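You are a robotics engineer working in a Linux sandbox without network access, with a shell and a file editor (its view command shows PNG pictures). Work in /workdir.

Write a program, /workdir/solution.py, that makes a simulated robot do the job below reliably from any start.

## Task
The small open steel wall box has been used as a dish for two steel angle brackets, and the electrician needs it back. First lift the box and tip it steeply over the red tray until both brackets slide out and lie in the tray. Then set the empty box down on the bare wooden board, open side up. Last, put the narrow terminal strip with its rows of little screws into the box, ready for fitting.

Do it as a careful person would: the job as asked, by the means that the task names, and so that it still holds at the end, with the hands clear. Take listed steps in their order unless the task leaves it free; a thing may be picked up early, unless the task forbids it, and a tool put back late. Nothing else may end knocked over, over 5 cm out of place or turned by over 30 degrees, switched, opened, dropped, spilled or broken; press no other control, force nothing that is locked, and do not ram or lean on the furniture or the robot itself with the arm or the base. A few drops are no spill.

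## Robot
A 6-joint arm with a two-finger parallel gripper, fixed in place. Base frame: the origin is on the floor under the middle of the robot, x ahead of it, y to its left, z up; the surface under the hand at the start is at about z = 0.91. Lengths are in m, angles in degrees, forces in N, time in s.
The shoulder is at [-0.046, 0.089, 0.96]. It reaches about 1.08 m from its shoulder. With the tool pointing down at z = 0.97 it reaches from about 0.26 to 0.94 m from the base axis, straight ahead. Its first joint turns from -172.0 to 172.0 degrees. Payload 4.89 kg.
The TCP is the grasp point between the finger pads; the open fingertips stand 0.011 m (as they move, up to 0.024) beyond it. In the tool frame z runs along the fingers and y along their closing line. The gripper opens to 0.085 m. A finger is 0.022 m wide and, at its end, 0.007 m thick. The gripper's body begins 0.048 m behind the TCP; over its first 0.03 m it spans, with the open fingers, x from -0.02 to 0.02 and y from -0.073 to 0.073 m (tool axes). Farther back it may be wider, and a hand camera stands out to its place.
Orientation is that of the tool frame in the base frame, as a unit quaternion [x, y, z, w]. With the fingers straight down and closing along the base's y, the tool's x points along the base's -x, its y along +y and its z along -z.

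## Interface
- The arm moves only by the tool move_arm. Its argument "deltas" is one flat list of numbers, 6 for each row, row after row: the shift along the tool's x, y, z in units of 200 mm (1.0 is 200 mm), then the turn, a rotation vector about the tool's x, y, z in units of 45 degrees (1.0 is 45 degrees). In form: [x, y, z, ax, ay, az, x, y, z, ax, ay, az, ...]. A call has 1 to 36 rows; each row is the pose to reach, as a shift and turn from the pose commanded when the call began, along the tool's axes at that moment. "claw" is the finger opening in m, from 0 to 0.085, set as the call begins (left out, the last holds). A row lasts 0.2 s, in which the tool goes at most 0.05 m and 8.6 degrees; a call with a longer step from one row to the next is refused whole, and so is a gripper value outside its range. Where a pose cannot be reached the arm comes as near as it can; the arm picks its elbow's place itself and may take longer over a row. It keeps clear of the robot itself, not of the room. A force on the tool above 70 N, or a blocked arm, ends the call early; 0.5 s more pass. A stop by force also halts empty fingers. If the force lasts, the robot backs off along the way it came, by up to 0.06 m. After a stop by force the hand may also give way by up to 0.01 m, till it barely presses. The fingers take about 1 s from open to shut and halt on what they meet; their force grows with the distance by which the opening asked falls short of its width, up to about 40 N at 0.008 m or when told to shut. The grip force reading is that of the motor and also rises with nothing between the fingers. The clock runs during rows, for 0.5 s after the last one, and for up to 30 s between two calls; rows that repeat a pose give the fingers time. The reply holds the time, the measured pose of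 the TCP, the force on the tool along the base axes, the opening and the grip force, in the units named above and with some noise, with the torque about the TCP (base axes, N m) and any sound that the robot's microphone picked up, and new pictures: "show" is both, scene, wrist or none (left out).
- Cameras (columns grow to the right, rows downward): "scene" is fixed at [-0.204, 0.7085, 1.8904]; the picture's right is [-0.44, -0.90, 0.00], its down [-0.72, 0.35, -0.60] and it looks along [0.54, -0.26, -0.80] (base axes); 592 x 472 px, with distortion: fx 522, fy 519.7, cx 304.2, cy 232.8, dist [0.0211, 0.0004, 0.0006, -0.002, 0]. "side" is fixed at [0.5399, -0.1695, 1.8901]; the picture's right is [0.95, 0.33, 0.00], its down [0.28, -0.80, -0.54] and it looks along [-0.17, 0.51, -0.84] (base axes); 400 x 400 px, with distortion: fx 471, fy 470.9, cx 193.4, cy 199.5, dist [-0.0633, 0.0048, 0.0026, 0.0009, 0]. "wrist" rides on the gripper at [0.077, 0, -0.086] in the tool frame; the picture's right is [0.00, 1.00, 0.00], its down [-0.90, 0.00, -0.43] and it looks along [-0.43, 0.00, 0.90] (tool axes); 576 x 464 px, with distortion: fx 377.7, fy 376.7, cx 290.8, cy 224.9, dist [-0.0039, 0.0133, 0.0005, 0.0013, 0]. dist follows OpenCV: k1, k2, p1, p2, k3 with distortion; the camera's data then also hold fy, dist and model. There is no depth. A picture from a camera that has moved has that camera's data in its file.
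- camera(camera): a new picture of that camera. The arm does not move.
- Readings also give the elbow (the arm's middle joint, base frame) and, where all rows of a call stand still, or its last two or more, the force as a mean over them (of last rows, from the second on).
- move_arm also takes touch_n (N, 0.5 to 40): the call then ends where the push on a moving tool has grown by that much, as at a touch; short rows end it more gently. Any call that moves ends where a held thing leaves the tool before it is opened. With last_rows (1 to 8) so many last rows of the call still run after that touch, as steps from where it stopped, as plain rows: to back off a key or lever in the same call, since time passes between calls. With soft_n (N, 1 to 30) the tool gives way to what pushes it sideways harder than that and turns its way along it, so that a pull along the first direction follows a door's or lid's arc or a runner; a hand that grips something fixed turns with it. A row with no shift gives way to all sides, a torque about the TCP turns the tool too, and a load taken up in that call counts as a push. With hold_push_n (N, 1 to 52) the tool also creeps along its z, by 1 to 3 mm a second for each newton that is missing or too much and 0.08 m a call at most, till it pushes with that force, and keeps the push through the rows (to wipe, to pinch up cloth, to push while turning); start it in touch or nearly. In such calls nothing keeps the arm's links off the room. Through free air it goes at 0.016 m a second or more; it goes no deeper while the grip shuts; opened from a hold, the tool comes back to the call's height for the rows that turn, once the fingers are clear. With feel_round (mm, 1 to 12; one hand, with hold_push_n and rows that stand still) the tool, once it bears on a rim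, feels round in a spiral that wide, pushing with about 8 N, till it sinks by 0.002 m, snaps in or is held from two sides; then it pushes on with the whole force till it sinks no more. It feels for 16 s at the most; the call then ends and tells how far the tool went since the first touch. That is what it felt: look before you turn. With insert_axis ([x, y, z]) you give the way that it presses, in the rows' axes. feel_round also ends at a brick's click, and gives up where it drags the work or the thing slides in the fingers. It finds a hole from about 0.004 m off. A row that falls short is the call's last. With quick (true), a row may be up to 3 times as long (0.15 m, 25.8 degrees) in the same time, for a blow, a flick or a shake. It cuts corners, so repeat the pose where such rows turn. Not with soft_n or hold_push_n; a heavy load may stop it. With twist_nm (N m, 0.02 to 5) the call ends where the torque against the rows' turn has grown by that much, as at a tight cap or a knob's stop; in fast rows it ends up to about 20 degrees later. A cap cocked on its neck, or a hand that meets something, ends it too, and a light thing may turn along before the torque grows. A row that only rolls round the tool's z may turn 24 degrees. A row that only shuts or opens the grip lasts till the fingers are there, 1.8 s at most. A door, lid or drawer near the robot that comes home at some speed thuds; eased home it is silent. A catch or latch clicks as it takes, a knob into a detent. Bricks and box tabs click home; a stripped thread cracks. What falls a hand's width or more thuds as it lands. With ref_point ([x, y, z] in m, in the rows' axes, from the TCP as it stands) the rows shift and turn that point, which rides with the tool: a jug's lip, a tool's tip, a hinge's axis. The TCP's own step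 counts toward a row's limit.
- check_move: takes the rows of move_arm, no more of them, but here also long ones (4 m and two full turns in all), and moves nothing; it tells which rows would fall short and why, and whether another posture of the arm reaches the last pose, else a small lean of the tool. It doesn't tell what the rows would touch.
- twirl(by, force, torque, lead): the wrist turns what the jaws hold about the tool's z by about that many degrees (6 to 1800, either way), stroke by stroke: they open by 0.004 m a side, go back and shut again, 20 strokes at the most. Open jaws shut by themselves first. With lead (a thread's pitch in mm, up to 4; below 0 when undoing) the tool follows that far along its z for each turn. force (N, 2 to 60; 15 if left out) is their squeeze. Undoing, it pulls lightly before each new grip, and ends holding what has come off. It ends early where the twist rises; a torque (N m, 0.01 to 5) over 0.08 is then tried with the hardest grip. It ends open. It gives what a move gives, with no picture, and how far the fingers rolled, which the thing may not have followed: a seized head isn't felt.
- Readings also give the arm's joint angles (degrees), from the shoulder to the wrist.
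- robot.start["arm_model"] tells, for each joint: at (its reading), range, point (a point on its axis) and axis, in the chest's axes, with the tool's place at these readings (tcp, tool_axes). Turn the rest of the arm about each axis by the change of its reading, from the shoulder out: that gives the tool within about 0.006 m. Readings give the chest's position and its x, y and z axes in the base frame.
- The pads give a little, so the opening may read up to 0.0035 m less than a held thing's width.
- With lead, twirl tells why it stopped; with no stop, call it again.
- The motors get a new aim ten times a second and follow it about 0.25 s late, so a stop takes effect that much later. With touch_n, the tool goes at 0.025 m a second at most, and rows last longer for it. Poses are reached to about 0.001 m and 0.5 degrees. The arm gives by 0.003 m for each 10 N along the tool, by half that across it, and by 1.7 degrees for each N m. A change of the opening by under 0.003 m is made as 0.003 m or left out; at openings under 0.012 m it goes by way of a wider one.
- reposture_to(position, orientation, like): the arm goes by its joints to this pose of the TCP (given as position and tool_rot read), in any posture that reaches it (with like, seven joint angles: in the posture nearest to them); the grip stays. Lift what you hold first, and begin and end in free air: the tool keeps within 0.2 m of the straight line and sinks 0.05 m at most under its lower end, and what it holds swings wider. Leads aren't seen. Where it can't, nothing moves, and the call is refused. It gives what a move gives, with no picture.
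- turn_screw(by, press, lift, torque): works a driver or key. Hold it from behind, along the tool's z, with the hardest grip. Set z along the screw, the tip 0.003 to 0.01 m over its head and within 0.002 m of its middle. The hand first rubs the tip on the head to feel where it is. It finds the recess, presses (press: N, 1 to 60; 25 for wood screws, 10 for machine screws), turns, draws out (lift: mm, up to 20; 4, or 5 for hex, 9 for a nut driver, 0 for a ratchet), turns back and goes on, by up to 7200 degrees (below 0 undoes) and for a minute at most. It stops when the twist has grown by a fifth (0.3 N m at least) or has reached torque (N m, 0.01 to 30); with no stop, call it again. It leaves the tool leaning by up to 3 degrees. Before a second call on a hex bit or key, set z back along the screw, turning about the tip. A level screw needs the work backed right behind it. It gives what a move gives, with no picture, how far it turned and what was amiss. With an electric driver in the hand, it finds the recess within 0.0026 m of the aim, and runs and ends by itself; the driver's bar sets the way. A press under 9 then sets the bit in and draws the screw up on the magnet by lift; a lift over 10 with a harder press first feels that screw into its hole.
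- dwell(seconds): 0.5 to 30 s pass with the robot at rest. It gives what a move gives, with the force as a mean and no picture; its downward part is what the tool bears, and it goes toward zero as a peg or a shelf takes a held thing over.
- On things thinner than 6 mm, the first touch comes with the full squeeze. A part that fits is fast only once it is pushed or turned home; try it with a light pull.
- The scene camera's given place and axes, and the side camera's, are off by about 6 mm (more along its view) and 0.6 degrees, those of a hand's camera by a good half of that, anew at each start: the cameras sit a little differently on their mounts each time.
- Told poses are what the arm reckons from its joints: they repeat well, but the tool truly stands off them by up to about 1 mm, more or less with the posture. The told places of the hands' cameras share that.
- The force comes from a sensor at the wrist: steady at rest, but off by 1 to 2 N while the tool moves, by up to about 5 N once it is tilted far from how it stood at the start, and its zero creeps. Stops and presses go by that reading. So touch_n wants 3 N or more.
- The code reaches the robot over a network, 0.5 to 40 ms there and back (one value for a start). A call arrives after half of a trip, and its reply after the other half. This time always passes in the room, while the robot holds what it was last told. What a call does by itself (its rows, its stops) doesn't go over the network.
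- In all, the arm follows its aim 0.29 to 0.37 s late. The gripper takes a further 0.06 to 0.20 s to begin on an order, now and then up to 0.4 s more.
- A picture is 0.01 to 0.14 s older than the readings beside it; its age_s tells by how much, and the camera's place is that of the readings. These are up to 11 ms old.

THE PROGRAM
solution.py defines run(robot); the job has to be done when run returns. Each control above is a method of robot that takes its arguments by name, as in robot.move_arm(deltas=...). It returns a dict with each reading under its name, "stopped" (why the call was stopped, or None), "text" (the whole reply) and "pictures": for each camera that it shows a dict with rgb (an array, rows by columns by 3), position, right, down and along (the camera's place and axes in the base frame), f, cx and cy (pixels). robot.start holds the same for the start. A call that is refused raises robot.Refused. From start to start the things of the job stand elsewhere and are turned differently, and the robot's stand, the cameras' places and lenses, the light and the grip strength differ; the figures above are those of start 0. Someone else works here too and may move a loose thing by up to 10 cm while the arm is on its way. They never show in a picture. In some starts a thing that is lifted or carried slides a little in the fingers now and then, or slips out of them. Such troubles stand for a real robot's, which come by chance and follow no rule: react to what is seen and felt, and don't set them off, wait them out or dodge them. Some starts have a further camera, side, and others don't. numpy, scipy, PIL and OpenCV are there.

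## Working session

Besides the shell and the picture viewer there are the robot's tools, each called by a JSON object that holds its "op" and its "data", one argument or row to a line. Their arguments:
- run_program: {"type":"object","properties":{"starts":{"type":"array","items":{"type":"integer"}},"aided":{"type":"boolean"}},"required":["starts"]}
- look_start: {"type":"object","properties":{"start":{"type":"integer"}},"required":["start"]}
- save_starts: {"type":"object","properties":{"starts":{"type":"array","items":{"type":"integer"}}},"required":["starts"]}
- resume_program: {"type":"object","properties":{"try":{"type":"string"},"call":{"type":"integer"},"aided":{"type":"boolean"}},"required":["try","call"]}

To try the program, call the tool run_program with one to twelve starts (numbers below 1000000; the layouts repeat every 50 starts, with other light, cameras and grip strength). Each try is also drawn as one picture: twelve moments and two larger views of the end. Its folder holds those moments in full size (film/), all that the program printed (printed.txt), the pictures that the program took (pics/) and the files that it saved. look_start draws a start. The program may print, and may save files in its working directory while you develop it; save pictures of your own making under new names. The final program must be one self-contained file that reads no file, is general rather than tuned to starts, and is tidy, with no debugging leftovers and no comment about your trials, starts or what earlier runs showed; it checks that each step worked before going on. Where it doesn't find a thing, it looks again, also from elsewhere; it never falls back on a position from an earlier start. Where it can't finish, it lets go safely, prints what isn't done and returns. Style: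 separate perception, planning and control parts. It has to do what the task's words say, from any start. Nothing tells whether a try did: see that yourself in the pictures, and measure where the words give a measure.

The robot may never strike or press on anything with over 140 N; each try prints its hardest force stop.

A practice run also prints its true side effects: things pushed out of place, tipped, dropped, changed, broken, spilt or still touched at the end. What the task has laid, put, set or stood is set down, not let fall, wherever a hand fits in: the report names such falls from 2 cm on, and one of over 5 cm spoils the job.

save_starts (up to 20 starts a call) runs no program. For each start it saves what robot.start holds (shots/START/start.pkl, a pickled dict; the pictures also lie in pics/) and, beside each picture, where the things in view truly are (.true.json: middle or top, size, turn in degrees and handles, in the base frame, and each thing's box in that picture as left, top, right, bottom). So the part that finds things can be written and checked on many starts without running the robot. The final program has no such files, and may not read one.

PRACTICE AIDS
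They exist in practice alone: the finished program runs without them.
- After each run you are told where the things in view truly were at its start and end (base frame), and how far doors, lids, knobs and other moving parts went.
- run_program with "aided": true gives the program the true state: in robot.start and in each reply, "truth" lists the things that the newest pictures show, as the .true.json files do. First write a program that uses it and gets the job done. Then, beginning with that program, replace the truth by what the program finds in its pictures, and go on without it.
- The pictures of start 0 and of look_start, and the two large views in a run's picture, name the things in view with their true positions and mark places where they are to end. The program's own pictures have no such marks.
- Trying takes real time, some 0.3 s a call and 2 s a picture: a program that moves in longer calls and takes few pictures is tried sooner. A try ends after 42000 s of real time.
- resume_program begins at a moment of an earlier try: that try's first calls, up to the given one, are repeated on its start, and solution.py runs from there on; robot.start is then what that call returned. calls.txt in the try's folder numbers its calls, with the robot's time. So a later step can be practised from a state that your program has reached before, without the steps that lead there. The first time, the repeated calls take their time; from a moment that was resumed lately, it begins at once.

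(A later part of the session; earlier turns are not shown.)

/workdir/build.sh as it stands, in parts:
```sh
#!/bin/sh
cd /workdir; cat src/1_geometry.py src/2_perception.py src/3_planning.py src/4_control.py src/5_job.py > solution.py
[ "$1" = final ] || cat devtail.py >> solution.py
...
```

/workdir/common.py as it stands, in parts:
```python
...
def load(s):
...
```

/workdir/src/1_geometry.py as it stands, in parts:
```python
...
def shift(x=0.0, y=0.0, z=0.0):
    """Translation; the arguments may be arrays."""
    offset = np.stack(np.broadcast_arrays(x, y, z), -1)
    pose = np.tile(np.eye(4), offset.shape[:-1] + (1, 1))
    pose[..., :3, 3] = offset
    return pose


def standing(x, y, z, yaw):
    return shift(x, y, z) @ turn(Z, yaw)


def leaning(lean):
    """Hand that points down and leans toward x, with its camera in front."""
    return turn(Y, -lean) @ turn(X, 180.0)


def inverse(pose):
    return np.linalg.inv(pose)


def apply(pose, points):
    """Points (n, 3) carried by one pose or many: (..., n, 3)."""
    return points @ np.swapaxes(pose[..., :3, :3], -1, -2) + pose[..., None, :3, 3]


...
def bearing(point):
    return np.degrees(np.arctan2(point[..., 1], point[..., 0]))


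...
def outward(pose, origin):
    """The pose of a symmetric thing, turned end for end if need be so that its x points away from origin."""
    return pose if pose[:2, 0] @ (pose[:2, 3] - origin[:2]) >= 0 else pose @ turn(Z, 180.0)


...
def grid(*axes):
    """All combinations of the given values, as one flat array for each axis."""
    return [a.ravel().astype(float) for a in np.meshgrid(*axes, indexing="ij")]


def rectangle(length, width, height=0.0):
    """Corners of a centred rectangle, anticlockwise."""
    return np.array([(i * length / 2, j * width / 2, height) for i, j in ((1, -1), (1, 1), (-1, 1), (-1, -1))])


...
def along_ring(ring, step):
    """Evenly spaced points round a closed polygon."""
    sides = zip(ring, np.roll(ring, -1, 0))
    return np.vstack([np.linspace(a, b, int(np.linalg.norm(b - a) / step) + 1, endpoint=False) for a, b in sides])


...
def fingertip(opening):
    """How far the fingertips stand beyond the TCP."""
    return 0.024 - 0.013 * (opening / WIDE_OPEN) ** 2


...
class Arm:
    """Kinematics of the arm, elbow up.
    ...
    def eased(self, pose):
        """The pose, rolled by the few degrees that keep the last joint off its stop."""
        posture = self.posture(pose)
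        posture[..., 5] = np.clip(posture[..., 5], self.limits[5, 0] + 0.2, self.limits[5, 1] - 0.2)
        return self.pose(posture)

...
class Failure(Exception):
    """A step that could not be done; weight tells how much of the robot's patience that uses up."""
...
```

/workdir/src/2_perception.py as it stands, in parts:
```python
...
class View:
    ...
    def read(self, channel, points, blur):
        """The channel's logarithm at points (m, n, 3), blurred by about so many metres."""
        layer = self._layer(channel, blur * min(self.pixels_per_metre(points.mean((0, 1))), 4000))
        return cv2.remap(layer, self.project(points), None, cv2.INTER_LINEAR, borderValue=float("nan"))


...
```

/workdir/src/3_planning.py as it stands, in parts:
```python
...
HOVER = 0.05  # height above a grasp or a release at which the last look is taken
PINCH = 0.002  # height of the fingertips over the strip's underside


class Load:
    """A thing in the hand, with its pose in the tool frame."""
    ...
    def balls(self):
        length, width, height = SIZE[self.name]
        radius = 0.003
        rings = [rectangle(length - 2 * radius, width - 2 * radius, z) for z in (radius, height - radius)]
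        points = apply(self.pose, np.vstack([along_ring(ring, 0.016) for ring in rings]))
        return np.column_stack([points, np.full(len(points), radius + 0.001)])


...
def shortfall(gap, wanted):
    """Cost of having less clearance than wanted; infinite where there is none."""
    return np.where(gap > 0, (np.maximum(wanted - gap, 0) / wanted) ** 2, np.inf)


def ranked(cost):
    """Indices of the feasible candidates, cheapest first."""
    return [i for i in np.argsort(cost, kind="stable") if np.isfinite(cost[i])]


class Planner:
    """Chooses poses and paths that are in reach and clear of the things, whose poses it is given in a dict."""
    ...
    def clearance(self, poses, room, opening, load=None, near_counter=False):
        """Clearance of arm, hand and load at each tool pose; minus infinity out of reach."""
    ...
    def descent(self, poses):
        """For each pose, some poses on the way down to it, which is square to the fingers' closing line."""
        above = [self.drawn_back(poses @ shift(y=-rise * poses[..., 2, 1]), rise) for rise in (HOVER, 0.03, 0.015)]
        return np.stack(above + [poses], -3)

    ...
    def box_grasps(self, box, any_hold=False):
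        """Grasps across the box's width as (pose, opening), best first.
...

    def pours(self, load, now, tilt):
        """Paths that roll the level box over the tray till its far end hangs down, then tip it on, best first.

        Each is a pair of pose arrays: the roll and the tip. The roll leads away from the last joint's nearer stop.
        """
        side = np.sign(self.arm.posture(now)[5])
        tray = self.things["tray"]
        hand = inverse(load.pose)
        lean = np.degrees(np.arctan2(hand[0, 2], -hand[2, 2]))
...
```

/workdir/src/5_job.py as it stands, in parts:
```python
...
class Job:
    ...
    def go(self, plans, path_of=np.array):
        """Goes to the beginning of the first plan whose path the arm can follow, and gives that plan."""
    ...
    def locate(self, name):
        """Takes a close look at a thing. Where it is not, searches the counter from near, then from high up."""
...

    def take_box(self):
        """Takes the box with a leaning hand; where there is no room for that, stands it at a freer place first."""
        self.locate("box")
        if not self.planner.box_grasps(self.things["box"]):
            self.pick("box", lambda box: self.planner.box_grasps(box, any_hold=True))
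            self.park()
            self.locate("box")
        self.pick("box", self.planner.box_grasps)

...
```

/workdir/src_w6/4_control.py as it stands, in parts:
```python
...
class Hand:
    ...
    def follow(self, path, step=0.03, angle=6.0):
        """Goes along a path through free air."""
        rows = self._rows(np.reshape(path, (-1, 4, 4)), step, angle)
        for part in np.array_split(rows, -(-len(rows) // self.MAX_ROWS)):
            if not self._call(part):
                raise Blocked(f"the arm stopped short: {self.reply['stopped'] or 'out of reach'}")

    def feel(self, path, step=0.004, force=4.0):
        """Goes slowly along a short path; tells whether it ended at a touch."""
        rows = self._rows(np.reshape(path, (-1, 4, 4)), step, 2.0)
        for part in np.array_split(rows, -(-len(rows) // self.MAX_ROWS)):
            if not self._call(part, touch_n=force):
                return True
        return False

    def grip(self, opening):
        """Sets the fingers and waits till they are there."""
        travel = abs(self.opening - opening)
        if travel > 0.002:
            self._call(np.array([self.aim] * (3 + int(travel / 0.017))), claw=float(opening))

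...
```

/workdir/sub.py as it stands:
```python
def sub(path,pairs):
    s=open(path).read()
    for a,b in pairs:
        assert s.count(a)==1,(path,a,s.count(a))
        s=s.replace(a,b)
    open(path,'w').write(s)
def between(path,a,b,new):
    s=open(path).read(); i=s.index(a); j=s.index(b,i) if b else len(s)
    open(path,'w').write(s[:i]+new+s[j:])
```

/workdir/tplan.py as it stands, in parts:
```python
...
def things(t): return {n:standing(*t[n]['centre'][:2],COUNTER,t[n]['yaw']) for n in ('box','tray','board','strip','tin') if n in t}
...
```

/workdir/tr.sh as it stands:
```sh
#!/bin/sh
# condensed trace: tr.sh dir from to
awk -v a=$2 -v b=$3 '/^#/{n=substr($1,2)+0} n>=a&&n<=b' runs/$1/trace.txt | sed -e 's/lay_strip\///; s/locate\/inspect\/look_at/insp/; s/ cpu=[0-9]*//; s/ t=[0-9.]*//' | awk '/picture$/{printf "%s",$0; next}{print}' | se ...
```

{"op": "run_program", "data": {
  "starts": [68,69,70,76,77,78],
  "aided": true
}}

```text
start 68: the program ran to its end; ended at 131 s after 129 calls; force stops 0; side effects: back box2 was dropped, not set down; picture: runs/026_start68/film.png
truly, at the start (base frame, m): double back box middle [0.496, -0.253, 0.926], turned -45.0 degrees; odds tray middle [0.742, -0.265, 0.94], turned -53.0 degrees; angle bracket middle [0.475, -0.232, 0.934], turned -45.0 degrees; angle bracket middle [0.518, -0.274, 0.934], turned -45.0 degrees; bare skirting sample middle [0.654, -0.541, 0.919], turned 149.0 degrees; terminal strip middle [0.404, -0.565, 0.918], turned -132.0 degrees
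truly, at the end (base frame, m): double back box middle [0.603, -0.292, 0.926], turned -53.0 degrees; odds tray middle [0.743, -0.264, 0.94], turned -53.0 degrees; angle bracket middle [0.582, -0.268, 0.934], turned -27.0 degrees; angle bracket middle [0.614, -0.31, 0.934], turned -28.0 degrees; bare skirting sample middle [0.654, -0.541, 0.919], turned 149.0 degrees; terminal strip middle [0.404, -0.565, 0.918], turned -132.0 degrees; tin of flux middle [0.461, -0.486, 0.932], turned -45.0 degrees
truly, parts that move: far middle drawer slides from 0 (shut) to 420 (open) mm: 0 at the start, 0 to 0 on the way, 0 at the end
from [ 0.61 -0.27  1.01] ['empty_box', 'carry'] [([0.603, -0.292, 0.926], 0)]
Setback while trying to tip the brackets into the tray: the box slipped out of the fingers.
Setback while trying to tip the brackets into the tray: there is no room for the hand at the box.
Setback while trying to tip the brackets into the tray: there is no room for the hand at the box.
Setback while trying to tip the brackets into the tray: there is no room for the hand at the box.
Setback while trying to tip the brackets into the tray: there is no room for the hand at the box.
Setback while trying to tip the brackets into the tray: there is no room for the hand at the box.
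Setback while trying to tip the brackets into the tray: there is no room for the hand at the box.
Setback while trying to tip the brackets into the tray: there is no room for the hand at the box.
Setback while trying to tip the brackets into the tray: there is no room for the hand at the box.
Setback while trying to tip the brackets into the tray: there is no room for the hand at the box.
Setback while trying to tip the brackets into the tray: there is no room for the hand at the box.
Not done: tip the brackets into the tray; stand the box on the board; lay the strip in the box; make sure of the brackets in the tray

start 69: the program ran to its end; ended at 218 s after 142 calls; force stops 0; side effects: back box2 was dropped, not set down; picture: runs/026_start69/film.png
truly, at the start (base frame, m): double back box middle [0.435, 0.597, 0.926], turned 45.0 degrees; odds tray middle [0.398, 0.892, 0.94], turned -27.0 degrees; angle bracket middle [0.414, 0.576, 0.934], turned 45.0 degrees; angle bracket middle [0.456, 0.619, 0.934], turned 45.0 degrees; bare skirting sample middle [0.813, 0.642, 0.919], turned -126.0 degrees; terminal strip middle [0.55, 0.517, 0.918], turned -47.0 degrees
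truly, at the end (base frame, m): double back box middle [0.55, 0.807, 0.926], turned 62.0 degrees; odds tray middle [0.4, 0.892, 0.94], turned -27.0 degrees; angle bracket middle [0.463, 0.811, 0.934], turned 106.0 degrees; angle bracket middle [0.441, 0.868, 0.934], turned -162.0 degrees; bare skirting sample middle [0.813, 0.642, 0.919], turned -126.0 degrees; terminal strip middle [0.55, 0.517, 0.918], turned -47.0 degrees; tin of flux middle [0.668, 0.562, 0.932], turned 45.0 degrees
from [0.42 0.76 1.01] ['empty_box', 'carry'] [([0.397, 0.734, 0.958], 31)]
Setback while trying to tip the brackets into the tray: the box slipped out of the fingers.
Setback while trying to tip the brackets into the tray: the box slipped out of the fingers.
from [0.52 0.81 1.02] ['stand_box', 'locate'] [([0.55, 0.807, 0.926], 0)]
Setback while trying to stand the box on the board: the box slipped out of the fingers.
Setback while trying to stand the box on the board: there is no room for the hand at the box.
Setback while trying to stand the box on the board: there is no room for the hand at the box.
Setback while trying to stand the box on the board: there is no room for the hand at the box.
Setback while trying to stand the box on the board: there is no room for the hand at the box.
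Setback while trying to stand the box on the board: there is no room for the hand at the box.
Setback while trying to stand the box on the board: there is no room for the hand at the box.
Setback while trying to stand the box on the board: there is no room for the hand at the box.
Setback while trying to stand the box on the board: there is no room for the hand at the box.
Setback while trying to stand the box on the board: there is no room for the hand at the box.
Not done: stand the box on the board; lay the strip in the box; make sure of the brackets in the tray

start 70: the program ran to its end; ended at 272 s after 159 calls; force stops 0; side effects: none; picture: runs/026_start70/film.png
truly, at the start (base frame, m): double back box middle [0.518, -0.232, 0.926], turned -45.0 degrees; odds tray middle [0.716, -0.091, 0.94], turned 82.0 degrees; angle bracket middle [0.496, -0.211, 0.934], turned -45.0 degrees; angle bracket middle [0.539, -0.253, 0.934], turned -45.0 degrees; bare skirting sample middle [0.733, -0.509, 0.919], turned -101.0 degrees; terminal strip middle [0.389, -0.252, 0.918], turned 104.0 degrees
truly, at the end (base frame, m): double back box middle [0.726, -0.504, 0.944], turned -83.0 degrees; odds tray middle [0.716, -0.09, 0.94], turned 83.0 degrees; angle bracket middle [0.691, -0.006, 0.934], turned -141.0 degrees; angle bracket middle [0.676, -0.113, 0.934], turned 7.0 degrees; bare skirting sample middle [0.733, -0.509, 0.919], turned -101.0 degrees; terminal strip middle [0.726, -0.504, 0.94], turned 97.0 degrees
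from [ 0.61 -0.18  1.  ] ['empty_box', 'carry'] [([0.558, -0.179, 0.926], 0)]
Setback while trying to tip the brackets into the tray: the box slipped out of the fingers.
from [ 0.67 -0.43  1.  ] ['stand_box', 'locate'] [([0.673, -0.394, 0.936], 16)]
Setback while trying to stand the box on the board: the box slipped out of the fingers.
Setback while trying to stand the box on the board: the box slipped out of the fingers.
from [ 0.66 -0.43  0.98] ['stand_box', 'locate'] [([0.659, -0.43, 0.926], 0)]
Setback while trying to stand the box on the board: the box slipped out of the fingers.

start 76: the program ran to its end; ended at 246 s after 126 calls; force stops 0; side effects: none; picture: runs/026_start76/film.png
truly, at the start (base frame, m): double back box middle [0.443, 0.486, 0.926], turned 45.0 degrees; odds tray middle [0.343, 0.797, 0.94], turned -65.0 degrees; angle bracket middle [0.422, 0.464, 0.934], turned 45.0 degrees; angle bracket middle [0.465, 0.507, 0.934], turned 45.0 degrees; bare skirting sample middle [0.778, 0.737, 0.919], turned -48.0 degrees; terminal strip middle [0.615, 0.332, 0.918], turned -86.0 degrees
truly, at the end (base frame, m): double back box middle [0.766, 0.72, 0.944], turned 99.0 degrees; odds tray middle [0.344, 0.796, 0.94], turned -65.0 degrees; angle bracket middle [0.394, 0.703, 0.934], turned -154.0 degrees; angle bracket middle [0.351, 0.691, 0.934], turned -69.0 degrees; bare skirting sample middle [0.78, 0.736, 0.919], turned -48.0 degrees; terminal strip middle [0.766, 0.718, 0.94], turned -84.0 degrees; far top drawer middle [0.533, 0.651, 0.759], slid to 0.0 (shut 0.0, open 0.42)
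truly, parts that move: far top drawer slides from 0 (shut) to 420 (open) mm: 0 at the start, 0 to 0 on the way, 0 at the end; far middle drawer slides from 0 (shut) to 420 (open) mm: 0 at the start, 0 to 0 on the way, 0 at the end
from [0.65 0.75 1.01] ['stand_box', 'locate'] [([0.641, 0.747, 0.926], 0)]
Setback while trying to stand the box on the board: the box slipped out of the fingers.
from [0.72 0.71 1.06] ['stand_box', 'carry'] [([0.722, 0.668, 0.938], 9)]
Setback while trying to stand the box on the board: the box slipped out of the fingers.
from [0.69 0.7  1.  ] ['stand_box', 'locate'] [([0.686, 0.694, 0.937], 9)]
Setback while trying to stand the box on the board: the box slipped out of the fingers.

start 77: the program ran to its end; ended at 1451 s after 353 calls; force stops 0; side effects: back box2 tipped; back box2 was dropped, not set down; picture: runs/026_start77/film.png
truly, at the start (base frame, m): double back box middle [0.39, 0.643, 0.926], turned 45.0 degrees; odds tray middle [0.306, 0.859, 0.94], turned 69.0 degrees; angle bracket middle [0.369, 0.621, 0.934], turned 45.0 degrees; angle bracket middle [0.411, 0.664, 0.934], turned 45.0 degrees; bare skirting sample middle [0.755, 0.679, 0.919], turned 31.0 degrees; terminal strip middle [0.287, 0.598, 0.918], turned 121.0 degrees
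truly, at the end (base frame, m): double back box middle [0.382, 0.679, 0.946], turned 55.0 degrees; odds tray middle [0.306, 0.859, 0.94], turned 69.0 degrees; angle bracket middle [0.404, 0.678, 0.932], turned 108.0 degrees; angle bracket middle [0.502, 0.675, 0.93], turned -139.0 degrees; bare skirting sample middle [0.755, 0.679, 0.919], turned 31.0 degrees; terminal strip middle [0.287, 0.598, 0.918], turned 121.0 degrees
truly, parts that move: far top drawer slides from 0 (shut) to 420 (open) mm: 0 at the start, 0 to 0 on the way, 0 at the end; far middle drawer slides from 0 (shut) to 420 (open) mm: 0 at the start, 0 to 0 on the way, 0 at the end; oven mode dial turns from 0 (shut) to 270 (open) degrees: 0 at the start, 0 to 0 on the way, 0 at the end; ceramic hob back left knob turns from 0 (shut) to 270 (open) degrees: 0 at the start, 0 to 0 on the way, 0 at the end; ceramic hob front left knob turns from 0 (shut) to 270 (open) degrees: 0 at the start, 0 to 0 on the way, 0 at the end; ceramic hob back right knob turns from 0 (shut) to 270 (open) degrees: 0 at the start, 0 to 0 on the way, 0 at the end; oven temperature dial turns from 0 (shut) to 260 (open) degrees: 0 at the start, 0 to 0 on the way, 0 at the end; ceramic hob front right knob turns from 0 (shut) to 270 (open) degrees: 0 at the start, 0 to 0 on the way, 0 at the end
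from [0.36 0.71 1.01] ['empty_box', 'carry'] [([0.382, 0.679, 0.946], 90)]
Setback while trying to tip the brackets into the tray: the box slipped out of the fingers.
Setback while trying to tip the brackets into the tray: the box is nowhere to be seen.
Setback while trying to tip the brackets into the tray: the box is nowhere to be seen.
Setback while trying to tip the brackets into the tray: the box is nowhere to be seen.
Not done: tip the brackets into the tray; stand the box on the board; lay the strip in the box; make sure of the brackets in the tray

start 78: the program ran to its end; ended at 1393 s after 347 calls; force stops 0; side effects: back box2 tipped; back box2 was dropped, not set down; picture: runs/026_start78/film.png
truly, at the start (base frame, m): double back box middle [0.278, -0.401, 0.926], turned -45.0 degrees; odds tray middle [0.459, -0.24, 0.94], turned -35.0 degrees; angle bracket middle [0.257, -0.38, 0.934], turned -45.0 degrees; angle bracket middle [0.299, -0.422, 0.934], turned -45.0 degrees; bare skirting sample middle [0.625, -0.582, 0.919], turned 25.0 degrees; terminal strip middle [0.173, -0.559, 0.918], turned 1.0 degrees
truly, at the end (base frame, m): double back box middle [0.382, -0.354, 0.946], turned -31.0 degrees; odds tray middle [0.459, -0.239, 0.94], turned -35.0 degrees; angle bracket middle [0.346, -0.436, 0.93], turned -111.0 degrees; angle bracket middle [0.389, -0.397, 0.932], turned 55.0 degrees; bare skirting sample middle [0.625, -0.582, 0.919], turned 25.0 degrees; terminal strip middle [0.173, -0.559, 0.918], turned 1.0 degrees; tin of flux middle [0.243, -0.634, 0.932], turned -45.0 degrees
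truly, parts that move: far top drawer slides from 0 (shut) to 420 (open) mm: 0 at the start, 0 to 0 on the way, 0 at the end
from [ 0.4  -0.33  1.01] ['empty_box', 'carry'] [([0.382, -0.354, 0.946], 90)]
Setback while trying to tip the brackets into the tray: the box slipped out of the fingers.
Setback while trying to tip the brackets into the tray: the box is nowhere to be seen.
Setback while trying to tip the brackets into the tray: the box is nowhere to be seen.
Setback while trying to tip the brackets into the tray: the box is nowhere to be seen.
Not done: tip the brackets into the tray; stand the box on the board; lay the strip in the box; make sure of the brackets in the tray
```

```bash
cd /workdir && grep -n "left the" runs/026_start69/trace.txt runs/026_start70/trace.txt | cut -c1-200; ./tr.sh 026_start69 48 80 170
```

```text
runs/026_start69/trace.txt:75:#59 empty_box/take_box/park/put/carry/go t=108.5 cpu=27 p=[0.385, 0.7114, 1.0245] op=0.0 F=[1.7, 0.1, -0.1]  stopped in row 1: the held thing left the tool; the commande 
runs/026_start70/trace.txt:107:#86 stand_box/take_box/pick/close_on t=145.0 cpu=30 p=[0.6742, -0.3641, 1.0138] op=0.0573 F=[-1.1, -1.5, -0.3]  stopped in row 5: the held thing left the tool; the comma
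#49 empty_box/take_box/insp/go p=[0.3758, 0.7188, 1.0638] op=0.0853 F=[1.4, 0.3, 0.2] 
#50 empty_box/take_box/insp picture find box [0.4015 0.7416 0.9437] yaw 63.1 tilt 30.6
#52 empty_box/take_box/pick/go p=[0.385, 0.7208, 1.0592] op=0.0853 F=[1.5, 0.0, -0.1] 
#53 empty_box/take_box/pick/go p=[0.3859, 0.7117, 1.0016] op=0.0853 F=[1.7, 0.3, -0.5] 
#54 empty_box/take_box/pick picture find box [0.4003 0.7409 0.9426] yaw 63.2 tilt 29.6
 recheck box [0.4003 0.7409 0.9426] yaw 63.2 tilt 29.6
#55 empty_box/take_box/pick/close_on p=[0.3852, 0.7107, 0.9505] op=0.0853 F=[1.9, 0.6, -0.1] {'touch_n': 4.0} 
#56 empty_box/take_box/pick/close_on p=[0.3852, 0.7105, 0.9505] op=0.0721 F=[1.4, 0.1, 0.3] {'claw': 0.0} 
#57 empty_box/take_box/pick/close_on p=[0.3854, 0.7109, 1.0222] op=0.068 F=[2.0, 0.3, 0.1] 
#59 empty_box/take_box/park/put/carry/go p=[0.385, 0.7114, 1.0245] op=0.0 F=[1.7, 0.1, -0.1] stopped in row 1: the held thing left the tool; the commande 
#61 empty_box/insp/go p=[0.761, 0.5957, 1.083] op=0.0 F=[0.8, -0.8, -0.9] 
#62 empty_box/insp p=[0.7608, 0.5959, 1.0829] op=0.0853 F=[1.1, -0.3, -0.6] {'claw': 0.085} 
#63 empty_box/insp picture find board [0.8133 0.6413 0.91 ] yaw 54.5 tilt 0.0
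#65 empty_box/insp/go p=[0.3445, 0.7518, 1.1018] op=0.0853 F=[1.7, 0.5, 0.2] 
#66 empty_box/insp picture find tray [0.3976 0.893 0.91 ] yaw 153.1 tilt 0.0
#68 empty_box/take_box/insp/go p=[0.3735, 0.6817, 1.063] op=0.0853 F=[0.5, 0.7, -0.1] 
#69 empty_box/take_box/insp picture find box [0.4039 0.7446 0.9447] yaw 63.5 tilt 31.7
#71 empty_box/take_box/pick/go p=[0.388, 0.715, 1.0022] op=0.0853 F=[1.7, 0.4, -0.2] 
#72 empty_box/take_box/pick picture find box [0.4032 0.744 0.9447] yaw 63.6 tilt 31.5
 recheck box [0.4032 0.744 0.9447] yaw 63.6 tilt 31.5
#73 empty_box/take_box/pick/close_on p=[0.3884, 0.7134, 0.9516] op=0.0853 F=[1.8, 1.0, 0.1] {'touch_n': 4.0} 
#74 empty_box/take_box/pick/close_on p=[0.3884, 0.7132, 0.9517] op=0.0721 F=[1.8, 0.7, 0.1] {'claw': 0.0} 
#75 empty_box/take_box/pick/close_on p=[0.3888, 0.7139, 1.0217] op=0.0721 F=[1.8, 0.8, -2.6] 
#77 empty_box/take_box/park/put/carry/go p=[0.3765, 0.676, 0.9839] op=0.0721 F=[1.0, 0.4, -1.9] 
#78 empty_box/take_box/park/put/carry picture in_hand box [-0.7, -0.3, -7.8, 3.3]
#80 empty_box/take_box/park/put/carry/go p=[0.3779, 0.6754, 0.9897] op=0.0721 F=[1.1, 0.2, -2.0] 
```

```bash
cd /workdir && PYTHONPATH=. python - <<'E'
from sub import *
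sub('src/3_planning.py',[
('''    def pours(self, load, now, tilt):''','''    def box_drags(self, box):
        """Ways to pull the box clear of what it stands against, with the shut fingers inside a long wall, best first.

        Each is a pair of tool poses: where the fingers reach in and where they end.
        """
        box = outward(box, self.arm.base)
        room = self.room(without=["box", "floors"], box=box)
        along, lean = grid((0.0, -0.02, 0.02), (20, 0, 40))
        dip = fingertip(0.0) * np.cos(np.radians(lean)) + 0.011 * np.sin(np.radians(lean))
        found = []
        for side in (-1, 1):
            moved, outline = box @ shift(y=side * DRAG), Load("box", np.eye(4)).balls()
            if room.gap(apply(moved, outline[:, :3]), outline[:, 3], near_counter=True) > 0 and self.box_grasps(moved, True):
                hand = shift(along - 0.024 * np.sin(np.radians(lean)), 0, 0.016 + dip) @ leaning(lean)
                start, end = (self.arm.eased(at @ shift(y=side * y) @ hand) for at, y in ((box, 0.016), (moved, 0.027)))
                gap = self.clearance(self.descent(np.stack([start, end], 1)), room, 0.0).min((1, 2))
                cost = shortfall(gap, 0.008) + 20 * np.abs(along)
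                found += [(cost[i], start[i], end[i]) for i in ranked(cost)]
        return [item[1:] for item in sorted(found, key=lambda item: item[0])]

    def pours(self, load, now, tilt):'''),
('''PINCH = 0.002  # height of the fingertips over the strip's underside
''','''PINCH = 0.002  # height of the fingertips over the strip's underside
DRAG = 0.03  # how far a box that stands against something is pulled away from it
'''),
])
sub('src/5_job.py',[
('''    def take_box(self):
        """Takes the box with a leaning hand; where there is no room for that, stands it at a freer place first."""
        self.locate("box")
''','''    def drag_box(self):
        """Pulls the box a little way along, reaching in at a place where no bracket is in the way."""
        drags = self.planner.box_drags(self.things["box"])
        self.hand.grip(0.0)
        while drags:
            start, end = drag = self.go(drags, lambda plan: self.planner.descent(plan[0]))
            drags = [other for other in drags if other is not drag]
            if self.hand.feel(self.planner.descent(start), force=3.0):
                self.hand.follow(self.planner.descent(start)[0], step=0.015)
                continue
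            self.hand.feel(end, force=8.0)
            self.hand.follow(self.planner.descent(self.hand.aim)[::-1], step=0.015)
            return
        raise Failure("there is no room for the hand at the box")

    def take_box(self):
        """Takes the box with a leaning hand; where there is no room for that, moves it to a freer place first."""
        self.locate("box")
        if not self.planner.box_grasps(self.things["box"], any_hold=True):
            self.drag_box()
            self.locate("box")
'''),
])
E
sed -n 1,30p t34.py
```

```text
import numpy as np, json, time
for f in ('1_geometry','2_perception','3_planning'): exec(open(f'src/{f}.py').read())
np.set_printoptions(precision=3,suppress=True,linewidth=200)
rng=np.random.default_rng(0)
for d,T in (('025_start68',dict(board=standing(.654,-.541,.91,149),tray=standing(.741,-.265,.91,-53),box=standing(.716,-.284,.913,-64),tin=standing(.461,-.486,.91,-45))),
 ('025_start70',dict(board=standing(.733,-.509,.91,-101),tray=standing(.716,-.091,.91,82),box=standing(.694,-.054,.913,-74),tin=standing(.461,-.486,.91,-45))),
 ('025_start69',dict(board=standing(.813,.642,.91,-126),tray=standing(.399,.894,.91,-26),box=standing(.416,.72,.958,54)@turn(Y,-31)@shift(z=-.0165),tin=standing(.72,.5,.91,45)))):
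    arm=Arm(json.load(open(f'runs/{d}/log.json'))[0]['rep']); P=Planner(arm,T); t=time.time()
    G=P.box_grasps(T['box'],True); print(d,len(P.box_grasps(T['box'])),len(G),round(time.time()-t,2),[(inverse(T['box'])@g)[:3,2:].T.ravel() for g,_ in G[:1]])
    res=[]
    while len(res)<40:
        b=standing(*(T['tray'][:2,3]+rng.uniform(-.08,.08,2)),.913,bearing(T['tray'][:3,3]-arm.base)+rng.uniform(-40,40))
        if np.all(np.abs(apply(inverse(T['tray'])@b,corners('box'))[:,:2])<(.118,.078)): res.append(len(P.box_grasps(b,True))>0)
    print('  in tray',np.mean(res))
```

```bash
cd /workdir && cat > t42.py <<'E'
import numpy as np, json, time
for f in ('1_geometry','2_perception','3_planning'): exec(open(f'src/{f}.py').read())
np.set_printoptions(precision=3,suppress=True,linewidth=200)
rng=np.random.default_rng(0)
for d,T in (('026_start68',dict(board=standing(.654,-.541,.91,149),tray=standing(.743,-.264,.91,-53),box=standing(.603,-.292,.91,-53),tin=standing(.461,-.486,.91,-45))),
 ('026_start69',dict(board=standing(.813,.642,.91,-126),tray=standing(.4,.892,.91,-27),box=standing(.55,.807,.91,62),tin=standing(.668,.562,.91,45)))):
    arm=Arm(json.load(open(f'runs/{d}/log.json'))[0]['rep']); P=Planner(arm,T); t=time.time()
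    G=P.box_drags(T['box']); print(d,len(P.box_grasps(T['box'],True)),len(G),round(time.time()-t,2),[((inverse(T['box'])@g)[:3,2:].T.ravel(),(inverse(T['box'])@h)[:3,3]) for g,h in G[:1]])
    for where in('in','by'):
      res=[]
      while len(res)<40:
        b=standing(*(T['tray'][:2,3]+rng.uniform(-.2,.2,2)),.913 if where=='in' else .91,bearing(T['tray'][:3,3]-arm.base)+rng.uniform(-40,40))
        c=np.abs(apply(inverse(T['tray'])@b,along_ring(rectangle(.132,.072),.005))[:,:2])
        if where=='in': ok=np.all(c<(.118,.078))
        else: ok=0<(c-(.13,.09)).max(1).min()<.012 and np.linalg.norm(b[:2,3]-arm.base[:2])<np.linalg.norm(T['tray'][:2,3]-arm.base[:2])+.03
        if ok: res.append(2 if P.box_grasps(b,True) else 1 if P.box_drags(b) else 0)
      print('  ',where,np.bincount(res))
E
python t42.py
```

```text
026_start68 0 9 0.32 [(array([ 0.342, -0.   , -0.94 , -0.008, -0.016,  0.042]), array([-0.008, -0.057,  0.042]))]
   in [ 0  7 33]
   by [ 0  0 40]
026_start69 0 6 0.3 [(array([ 0.342, -0.   , -0.94 , -0.008, -0.016,  0.042]), array([-0.008, -0.057,  0.042]))]
   in [ 0  3 37]
   by [ 1  1 38]
```

```bash
cd /workdir && (cat src/[1-5]*.py devtail.py; echo SEED=0; cat droptail4.py) > solution.py; python -c "import ast;ast.parse(open('solution.py').read())"
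```

```text
(no output)
```

{"op": "run_program", "data": {
  "starts": [68,69,79,80,81,82],
  "aided": true
}}

```text
start 68: the program ran to its end; ended at 292 s after 172 calls; force stops 0; side effects: none; picture: runs/027_start68/film.png
truly, at the start (base frame, m): double back box middle [0.496, -0.253, 0.926], turned -45.0 degrees; odds tray middle [0.742, -0.265, 0.94], turned -53.0 degrees; angle bracket middle [0.475, -0.232, 0.934], turned -45.0 degrees; angle bracket middle [0.518, -0.274, 0.934], turned -45.0 degrees; bare skirting sample middle [0.654, -0.541, 0.919], turned 149.0 degrees; terminal strip middle [0.404, -0.565, 0.918], turned -132.0 degrees
truly, at the end (base frame, m): double back box middle [0.655, -0.541, 0.944], turned -31.0 degrees; odds tray middle [0.826, -0.306, 0.94], turned -53.0 degrees; angle bracket middle [0.784, -0.241, 0.934], turned 124.0 degrees; angle bracket middle [0.813, -0.275, 0.934], turned 44.0 degrees; bare skirting sample middle [0.654, -0.541, 0.919], turned 149.0 degrees; terminal strip middle [0.656, -0.542, 0.94], turned 149.0 degrees; tin of flux middle [0.461, -0.486, 0.932], turned -45.0 degrees
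truly, parts that move: far middle drawer slides from 0 (shut) to 420 (open) mm: 0 at the start, 0 to 0 on the way, 0 at the end
from [ 0.61 -0.27  1.01] ['empty_box', 'carry'] [([0.584, -0.295, 0.926], 0)]
Setback while trying to tip the brackets into the tray: the box slipped out of the fingers.
from [ 0.63 -0.47  1.01] ['stand_box', 'locate'] [([0.644, -0.435, 0.935], 15)]
Setback while trying to stand the box on the board: the box slipped out of the fingers.
from [ 0.66 -0.47  0.99] ['stand_box', 'carry'] [([0.67, -0.447, 0.935], 15)]
Setback while trying to stand the box on the board: the box slipped out of the fingers.
from [ 0.67 -0.47  0.99] ['stand_box', 'carry'] [([0.67, -0.454, 0.938], 13)]
Setback while trying to stand the box on the board: the box slipped out of the fingers.

start 69: the program ran to its end; ended at 282 s after 168 calls; force stops 0; side effects: none; picture: runs/027_start69/film.png
truly, at the start (base frame, m): double back box middle [0.435, 0.597, 0.926], turned 45.0 degrees; odds tray middle [0.398, 0.892, 0.94], turned -27.0 degrees; angle bracket middle [0.414, 0.576, 0.934], turned 45.0 degrees; angle bracket middle [0.456, 0.619, 0.934], turned 45.0 degrees; bare skirting sample middle [0.813, 0.642, 0.919], turned -126.0 degrees; terminal strip middle [0.55, 0.517, 0.918], turned -47.0 degrees
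truly, at the end (base frame, m): double back box middle [0.814, 0.641, 0.944], turned 55.0 degrees; odds tray middle [0.397, 0.893, 0.94], turned -27.0 degrees; angle bracket middle [0.401, 0.868, 0.915], turned 96.0 degrees; angle bracket middle [0.411, 0.817, 0.934], turned 125.0 degrees; bare skirting sample middle [0.813, 0.642, 0.919], turned -126.0 degrees; terminal strip middle [0.815, 0.64, 0.94], turned -126.0 degrees; tin of flux middle [0.668, 0.562, 0.932], turned 45.0 degrees
from [0.42 0.77 1.01] ['empty_box', 'carry'] [([0.401, 0.739, 0.96], 33)]
Setback while trying to tip the brackets into the tray: the box slipped out of the fingers.
from [0.52 0.8  1.03] ['stand_box', 'locate'] [([0.544, 0.811, 0.926], 0)]
Setback while trying to stand the box on the board: the box slipped out of the fingers.

start 79: the program ran to its end; ended at 1981 s after 434 calls; force stops 0; side effects: none; picture: runs/027_start79/film.png
truly, at the start (base frame, m): double back box middle [0.542, 0.491, 0.926], turned 45.0 degrees; odds tray middle [0.515, 0.73, 0.94], turned 55.0 degrees; angle bracket middle [0.521, 0.469, 0.934], turned 45.0 degrees; angle bracket middle [0.563, 0.512, 0.934], turned 45.0 degrees; bare skirting sample middle [0.668, 0.611, 0.919], turned -139.0 degrees; terminal strip middle [0.644, 0.392, 0.918], turned -128.0 degrees
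truly, at the end (base frame, m): double back box middle [0.528, 0.593, 0.986], turned 51.0 degrees; odds tray middle [0.515, 0.73, 0.94], turned 55.0 degrees; angle bracket middle [0.508, 0.569, 0.994], turned 53.0 degrees; angle bracket middle [0.547, 0.616, 0.994], turned 51.0 degrees; bare skirting sample middle [0.668, 0.611, 0.919], turned -139.0 degrees; terminal strip middle [0.644, 0.392, 0.918], turned -128.0 degrees
truly, parts that move: far top drawer slides from 0 (shut) to 420 (open) mm: 0 at the start, 0 to 0 on the way, 0 at the end; oven mode dial turns from 0 (shut) to 270 (open) degrees: 0 at the start, 0 to 0 on the way, 0 at the end; oven temperature dial turns from 0 (shut) to 260 (open) degrees: 0 at the start, 0 to 0 on the way, 0 at the end; ceramic hob front left knob turns from 0 (shut) to 270 (open) degrees: 0 at the start, 0 to 0 on the way, 0 at the end; ceramic hob back left knob turns from 0 (shut) to 270 (open) degrees: 0 at the start, 0 to 0 on the way, 0 at the end; ceramic hob back right knob turns from 0 (shut) to 270 (open) degrees: 0 at the start, 0 to 0 on the way, 0 at the end; ceramic hob front right knob turns from 0 (shut) to 270 (open) degrees: 0 at the start, 0 to 0 on the way, 0 at the end
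from [0.53 0.59 1.01] ['empty_box', 'carry'] [([0.528, 0.593, 0.986], 0)]
Setback while trying to tip the brackets into the tray: the box slipped out of the fingers.
Setback while trying to tip the brackets into the tray: the box is nowhere to be seen.
Setback while trying to tip the brackets into the tray: the box is nowhere to be seen.
Setback while trying to tip the brackets into the tray: the box is nowhere to be seen.
Not done: tip the brackets into the tray; stand the box on the board; lay the strip in the box; make sure of the brackets in the tray

start 80: the program ran to its end; ended at 277 s after 158 calls; force stops 0; side effects: empty tray was pushed out of place; picture: runs/027_start80/film.png
truly, at the start (base frame, m): double back box middle [0.641, -0.02, 0.926], turned 0.0 degrees; odds tray middle [0.765, 0.281, 0.94], turned -149.0 degrees; angle bracket middle [0.611, -0.02, 0.934], turned 0.0 degrees; angle bracket middle [0.671, -0.02, 0.934], turned 0.0 degrees; bare skirting sample middle [0.961, -0.113, 0.919], turned 79.0 degrees; terminal strip middle [0.612, -0.196, 0.918], turned 65.0 degrees
truly, at the end (base frame, m): double back box middle [0.951, -0.112, 0.944], turned 99.0 degrees; odds tray middle [0.841, 0.278, 0.94], turned -150.0 degrees; angle bracket middle [0.761, 0.291, 0.934], turned -115.0 degrees; angle bracket middle [0.873, 0.237, 0.934], turned 89.0 degrees; bare skirting sample middle [0.961, -0.114, 0.919], turned 79.0 degrees; terminal strip middle [0.951, -0.113, 0.94], turned 99.0 degrees; far top drawer middle [0.687, 0.034, 0.759], slid to 0.0 (shut 0.0, open 0.42)
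truly, parts that move: far top drawer slides from 0 (shut) to 420 (open) mm: 0 at the start, 0 to 0 on the way, 0 at the end; far middle drawer slides from 0 (shut) to 420 (open) mm: 0 at the start, 0 to 0 on the way, 0 at the end; oven mode dial turns from 0 (shut) to 270 (open) degrees: 0 at the start, 0 to 0 on the way, 0 at the end
from [0.71 0.11 1.01] ['empty_box', 'carry'] [([0.698, 0.109, 0.926], 0)]
Setback while trying to tip the brackets into the tray: the box slipped out of the fingers.
from [0.86 0.16 1.01] ['stand_box', 'locate'] [([0.847, 0.13, 0.926], 0)]
Setback while trying to stand the box on the board: the box slipped out of the fingers.
from [ 0.91 -0.1   0.99] ['stand_box', 'carry'] [([0.943, -0.093, 0.944], 0)]
Setback while trying to stand the box on the board: the box slipped out of the fingers.
from [ 0.9  -0.01  1.01] ['stand_box', 'locate'] [([0.893, 0.0, 0.926], 0)]
Setback while trying to stand the box on the board: the box slipped out of the fingers.

start 81: the program ran to its end; ended at 1521 s after 376 calls; force stops 0; side effects: back box2 tipped; empty tray was pushed out of place; back box2 was dropped, not set down; picture: runs/027_start81/film.png
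truly, at the start (base frame, m): double back box middle [0.41, 0.694, 0.926], turned 45.0 degrees; odds tray middle [0.311, 0.892, 0.94], turned 135.0 degrees; angle bracket middle [0.388, 0.672, 0.934], turned 45.0 degrees; angle bracket middle [0.431, 0.715, 0.934], turned 45.0 degrees; bare skirting sample middle [0.6, 0.771, 0.919], turned 46.0 degrees; terminal strip middle [0.578, 0.425, 0.918], turned -172.0 degrees
truly, at the end (base frame, m): double back box middle [0.482, 0.848, 0.946], turned 34.0 degrees; odds tray middle [0.346, 0.979, 0.94], turned 124.0 degrees; angle bracket middle [0.343, 0.872, 0.934], turned 161.0 degrees; angle bracket middle [0.321, 0.963, 0.915], turned 153.0 degrees; bare skirting sample middle [0.6, 0.771, 0.919], turned 46.0 degrees; terminal strip middle [0.578, 0.425, 0.918], turned -172.0 degrees
truly, parts that move: far top drawer slides from 0 (shut) to 420 (open) mm: 0 at the start, 0 to 0 on the way, 0 at the end; far middle drawer slides from 0 (shut) to 420 (open) mm: 0 at the start, 0 to 0 on the way, 0 at the end; oven mode dial turns from 0 (shut) to 270 (open) degrees: 0 at the start, 0 to 0 on the way, 0 at the end; oven temperature dial turns from 0 (shut) to 260 (open) degrees: 0 at the start, 0 to 0 on the way, 0 at the end; ceramic hob front left knob turns from 0 (shut) to 270 (open) degrees: 0 at the start, 0 to 0 on the way, 0 at the end; ceramic hob back left knob turns from 0 (shut) to 270 (open) degrees: 0 at the start, 0 to 0 on the way, 0 at the end; ceramic hob back right knob turns from 0 (shut) to 270 (open) degrees: 0 at the start, 0 to 0 on the way, 0 at the end; ceramic hob front right knob turns from 0 (shut) to 270 (open) degrees: 0 at the start, 0 to 0 on the way, 0 at the end
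from [0.37 0.78 1.01] ['empty_box', 'carry'] [([0.398, 0.761, 0.926], 0)]
Setback while trying to tip the brackets into the tray: the box slipped out of the fingers.
from [0.45 0.87 1.03] ['stand_box', 'locate'] [([0.482, 0.848, 0.946], 90)]
Setback while trying to stand the box on the board: the box slipped out of the fingers.
Setback while trying to stand the box on the board: the box is nowhere to be seen.
Setback while trying to stand the box on the board: the box is nowhere to be seen.
Setback while trying to stand the box on the board: the box is nowhere to be seen.
Not done: stand the box on the board; lay the strip in the box; make sure of the brackets in the tray

start 82: the program ran to its end; ended at 1707 s after 454 calls; force stops 0; side effects: back box2 tipped; back box2 was dropped, not set down; picture: runs/027_start82/film.png
truly, at the start (base frame, m): double back box middle [0.371, 0.484, 0.926], turned 45.0 degrees; odds tray middle [0.331, 0.885, 0.94], turned 70.0 degrees; angle bracket middle [0.349, 0.462, 0.934], turned 45.0 degrees; angle bracket middle [0.392, 0.505, 0.934], turned 45.0 degrees; bare skirting sample middle [0.734, 0.68, 0.919], turned -81.0 degrees; terminal strip middle [0.492, 0.539, 0.918], turned 143.0 degrees
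truly, at the end (base frame, m): double back box middle [0.45, 0.798, 0.946], turned 72.0 degrees; odds tray middle [0.33, 0.883, 0.94], turned 70.0 degrees; angle bracket middle [0.27, 0.831, 0.934], turned -48.0 degrees; angle bracket middle [0.337, 0.795, 0.934], turned -49.0 degrees; bare skirting sample middle [0.734, 0.68, 0.919], turned -81.0 degrees; terminal strip middle [0.492, 0.539, 0.918], turned 143.0 degrees; tin of flux middle [0.604, 0.448, 0.932], turned 45.0 degrees; oven mode dial middle [0.619, 0.167, 0.809], turned to 0.0 degrees (shut 0.0, open 270.0)
truly, parts that move: far top drawer slides from 0 (shut) to 420 (open) mm: 0 at the start, 0 to 0 on the way, 0 at the end; oven mode dial turns from 0 (shut) to 270 (open) degrees: 0 at the start, 0 to 0 on the way, 0 at the end; far middle drawer slides from 0 (shut) to 420 (open) mm: 0 at the start, 0 to 0 on the way, 0 at the end
from [0.37 0.71 1.01] ['empty_box', 'carry'] [([0.35, 0.669, 0.955], 27)]
Setback while trying to tip the brackets into the tray: the box slipped out of the fingers.
from [0.41 0.83 1.01] ['stand_box', 'locate'] [([0.45, 0.798, 0.946], 90)]
Setback while trying to stand the box on the board: the box slipped out of the fingers.
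Setback while trying to stand the box on the board: the box is nowhere to be seen.
Setback while trying to stand the box on the board: the box is nowhere to be seen.
Setback while trying to stand the box on the board: the box is nowhere to be seen.
Not done: stand the box on the board; lay the strip in the box; make sure of the brackets in the tray
```

```bash
cd /workdir && cat > t43.py <<'E'
import json,sys,numpy as np
for d in sys.argv[2:]:
    last=None; print(d)
    for e in json.load(open(f'runs/{d}/log.json')):
        for t in e['rep'].get('truth') or []:
            if sys.argv[1] in t['name']:
                c=np.array(t['centre'])
                if last is not None and np.linalg.norm(c-last[0])>.003: print('  ',last[1],last[0],'->',e['n'],e['tag'],c,t['yaw'])
                last=(c,e['n'])
E
python t43.py tray 027_start68 027_start80 027_start81; ./tr.sh 027_start80 20 62 150
```

```text
027_start68
   48 [ 0.742 -0.265  0.94 ] -> 49 empty_box/take_box/drag_box/go [ 0.826 -0.306  0.94 ] -53.0
027_start80
   33 [0.765 0.281 0.94 ] -> 34 empty_box/carry/go [0.845 0.275 0.94 ] -149.0
   56 [0.845 0.275 0.94 ] -> 57 empty_box [0.842 0.274 0.94 ] -149.0
   63 [0.842 0.274 0.94 ] -> 64 stand_box/locate/inspect/look_at/go [0.841 0.278 0.94 ] -150.0
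027_start81
   28 [0.311 0.892 0.94 ] -> 29 empty_box/carry/go [0.347 0.98  0.94 ] 124.0
#20 empty_box/insp/go p=[0.6582, 0.2374, 1.1241] op=0.0851 F=[1.1, 0.0, -1.5] 
#21 empty_box/insp picture find tray [0.7656 0.2804 0.91 ] yaw 30.4 tilt 0.0
#23 empty_box/take_box/insp/go p=[0.5775, -0.0175, 1.0641] op=0.0851 F=[1.8, 1.0, -1.0] 
#24 empty_box/take_box/insp picture find box [ 0.6409 -0.0213 0.91 ] yaw -0.2 tilt 0.0
#26 empty_box/take_box/pick/go p=[0.6108, -0.0208, 0.9842] op=0.0851 F=[0.9, 1.8, -1.1] 
#27 empty_box/take_box/pick picture find box [ 0.6412 -0.0209 0.91 ] yaw -0.2 tilt 0.0
 recheck box [ 0.6412 -0.0209 0.91 ] yaw -0.2 tilt 0.0
#28 empty_box/take_box/pick/close_on p=[0.6112, -0.0214, 0.934] op=0.0851 F=[2.4, 1.8, -1.4] {'touch_n': 4.0} 
#29 empty_box/take_box/pick/close_on/is_in_reach picture in_hand box [-0.1, -0.2, -1.3, 0.2]
#30 empty_box/take_box/pick/close_on p=[0.611, -0.0214, 0.9342] op=0.0722 F=[1.9, 1.8, -1.3] {'claw': 0.0} 
#31 empty_box/take_box/pick/close_on p=[0.6114, -0.0204, 1.0039] op=0.0722 F=[1.1, 1.7, -3.9] 
#33 empty_box/carry/go p=[0.6788, 0.1084, 1.0367] op=0.0722 F=[1.7, 0.9, -3.9] 
#34 empty_box/carry/go p=[0.6789, 0.1083, 1.0364] op=0.0851 F=[1.7, 1.5, -1.6] {'claw': 0.085} 
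#35 empty_box/carry/go p=[0.6789, 0.1083, 1.0364] op=0.0851 F=[1.8, 0.8, -2.1] 
#36 empty_box/carry/go picture#37 empty_box/carry/go picture#39 empty_box/insp/go p=[0.8922, -0.1054, 1.0834] op=0.0851 F=[1.5, 1.9, -1.0] 
#40 empty_box/insp picture find board [ 0.9606 -0.1144 0.91 ] yaw 78.7 tilt 0.0
#42 empty_box/insp/go p=[0.6579, 0.2373, 1.1243] op=0.0851 F=[1.5, 0.5, -1.1] 
#43 empty_box/insp picture find tray [0.8453 0.2733 0.91 ] yaw 30.1 tilt 0.0
#45 empty_box/take_box/insp/go p=[0.6441, 0.1025, 1.0641] op=0.0851 F=[0.5, 1.6, -0.3] 
#46 empty_box/take_box/insp picture find box [0.6982 0.1074 0.91 ] yaw 4.2 tilt 0.0
#48 empty_box/take_box/pick/go p=[0.6684, 0.1057, 0.9836] op=0.0851 F=[1.7, 1.7, -0.9] 
#49 empty_box/take_box/pick picture find box [0.6977 0.108 0.91 ] yaw 4.1 tilt 0.0
 recheck box [0.6977 0.108 0.91 ] yaw 4.1 tilt 0.0
#50 empty_box/take_box/pick/close_on p=[0.6678, 0.1053, 0.9341] op=0.0851 F=[1.2, 1.5, -0.7] {'touch_n': 4.0} 
#51 empty_box/take_box/pick/close_on p=[0.6675, 0.1054, 0.9343] op=0.0722 F=[1.7, 1.4, -0.9] {'claw': 0.0} 
#52 empty_box/take_box/pick/close_on p=[0.6678, 0.1057, 1.0035] op=0.0722 F=[1.3, 1.5, -3.4] 
#54 empty_box/carry/go p=[0.7891, 0.2538, 1.0126] op=0.0722 F=[1.9, 0.9, -3.6] 
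#55 empty_box/carry picture in_hand box [0.5, 0.0, -0.6, 0.2]
 confirm tray True
#56 empty_box p=[0.8217, 0.265, 1.0837] op=0.0722 F=[2.0, 0.2, -3.1] 
#57 empty_box p=[0.82, 0.2642, 1.0552] op=0.0722 F=[1.5, 1.3, -3.7] 
#58 empty_box p=[0.82, 0.2643, 1.0552] op=0.0722 F=[1.8, 1.3, -3.8] 
#59 empty_box p=[0.8081, 0.1993, 1.082] op=0.0722 F=[2.2, 0.9, -2.1] 
#60 empty_box p=[0.788, 0.2533, 1.0119] op=0.0722 F=[0.8, 0.4, -2.5] 
#61 empty_box picture in_hand box [0.3, 0.2, -0.3, 0.3]
```

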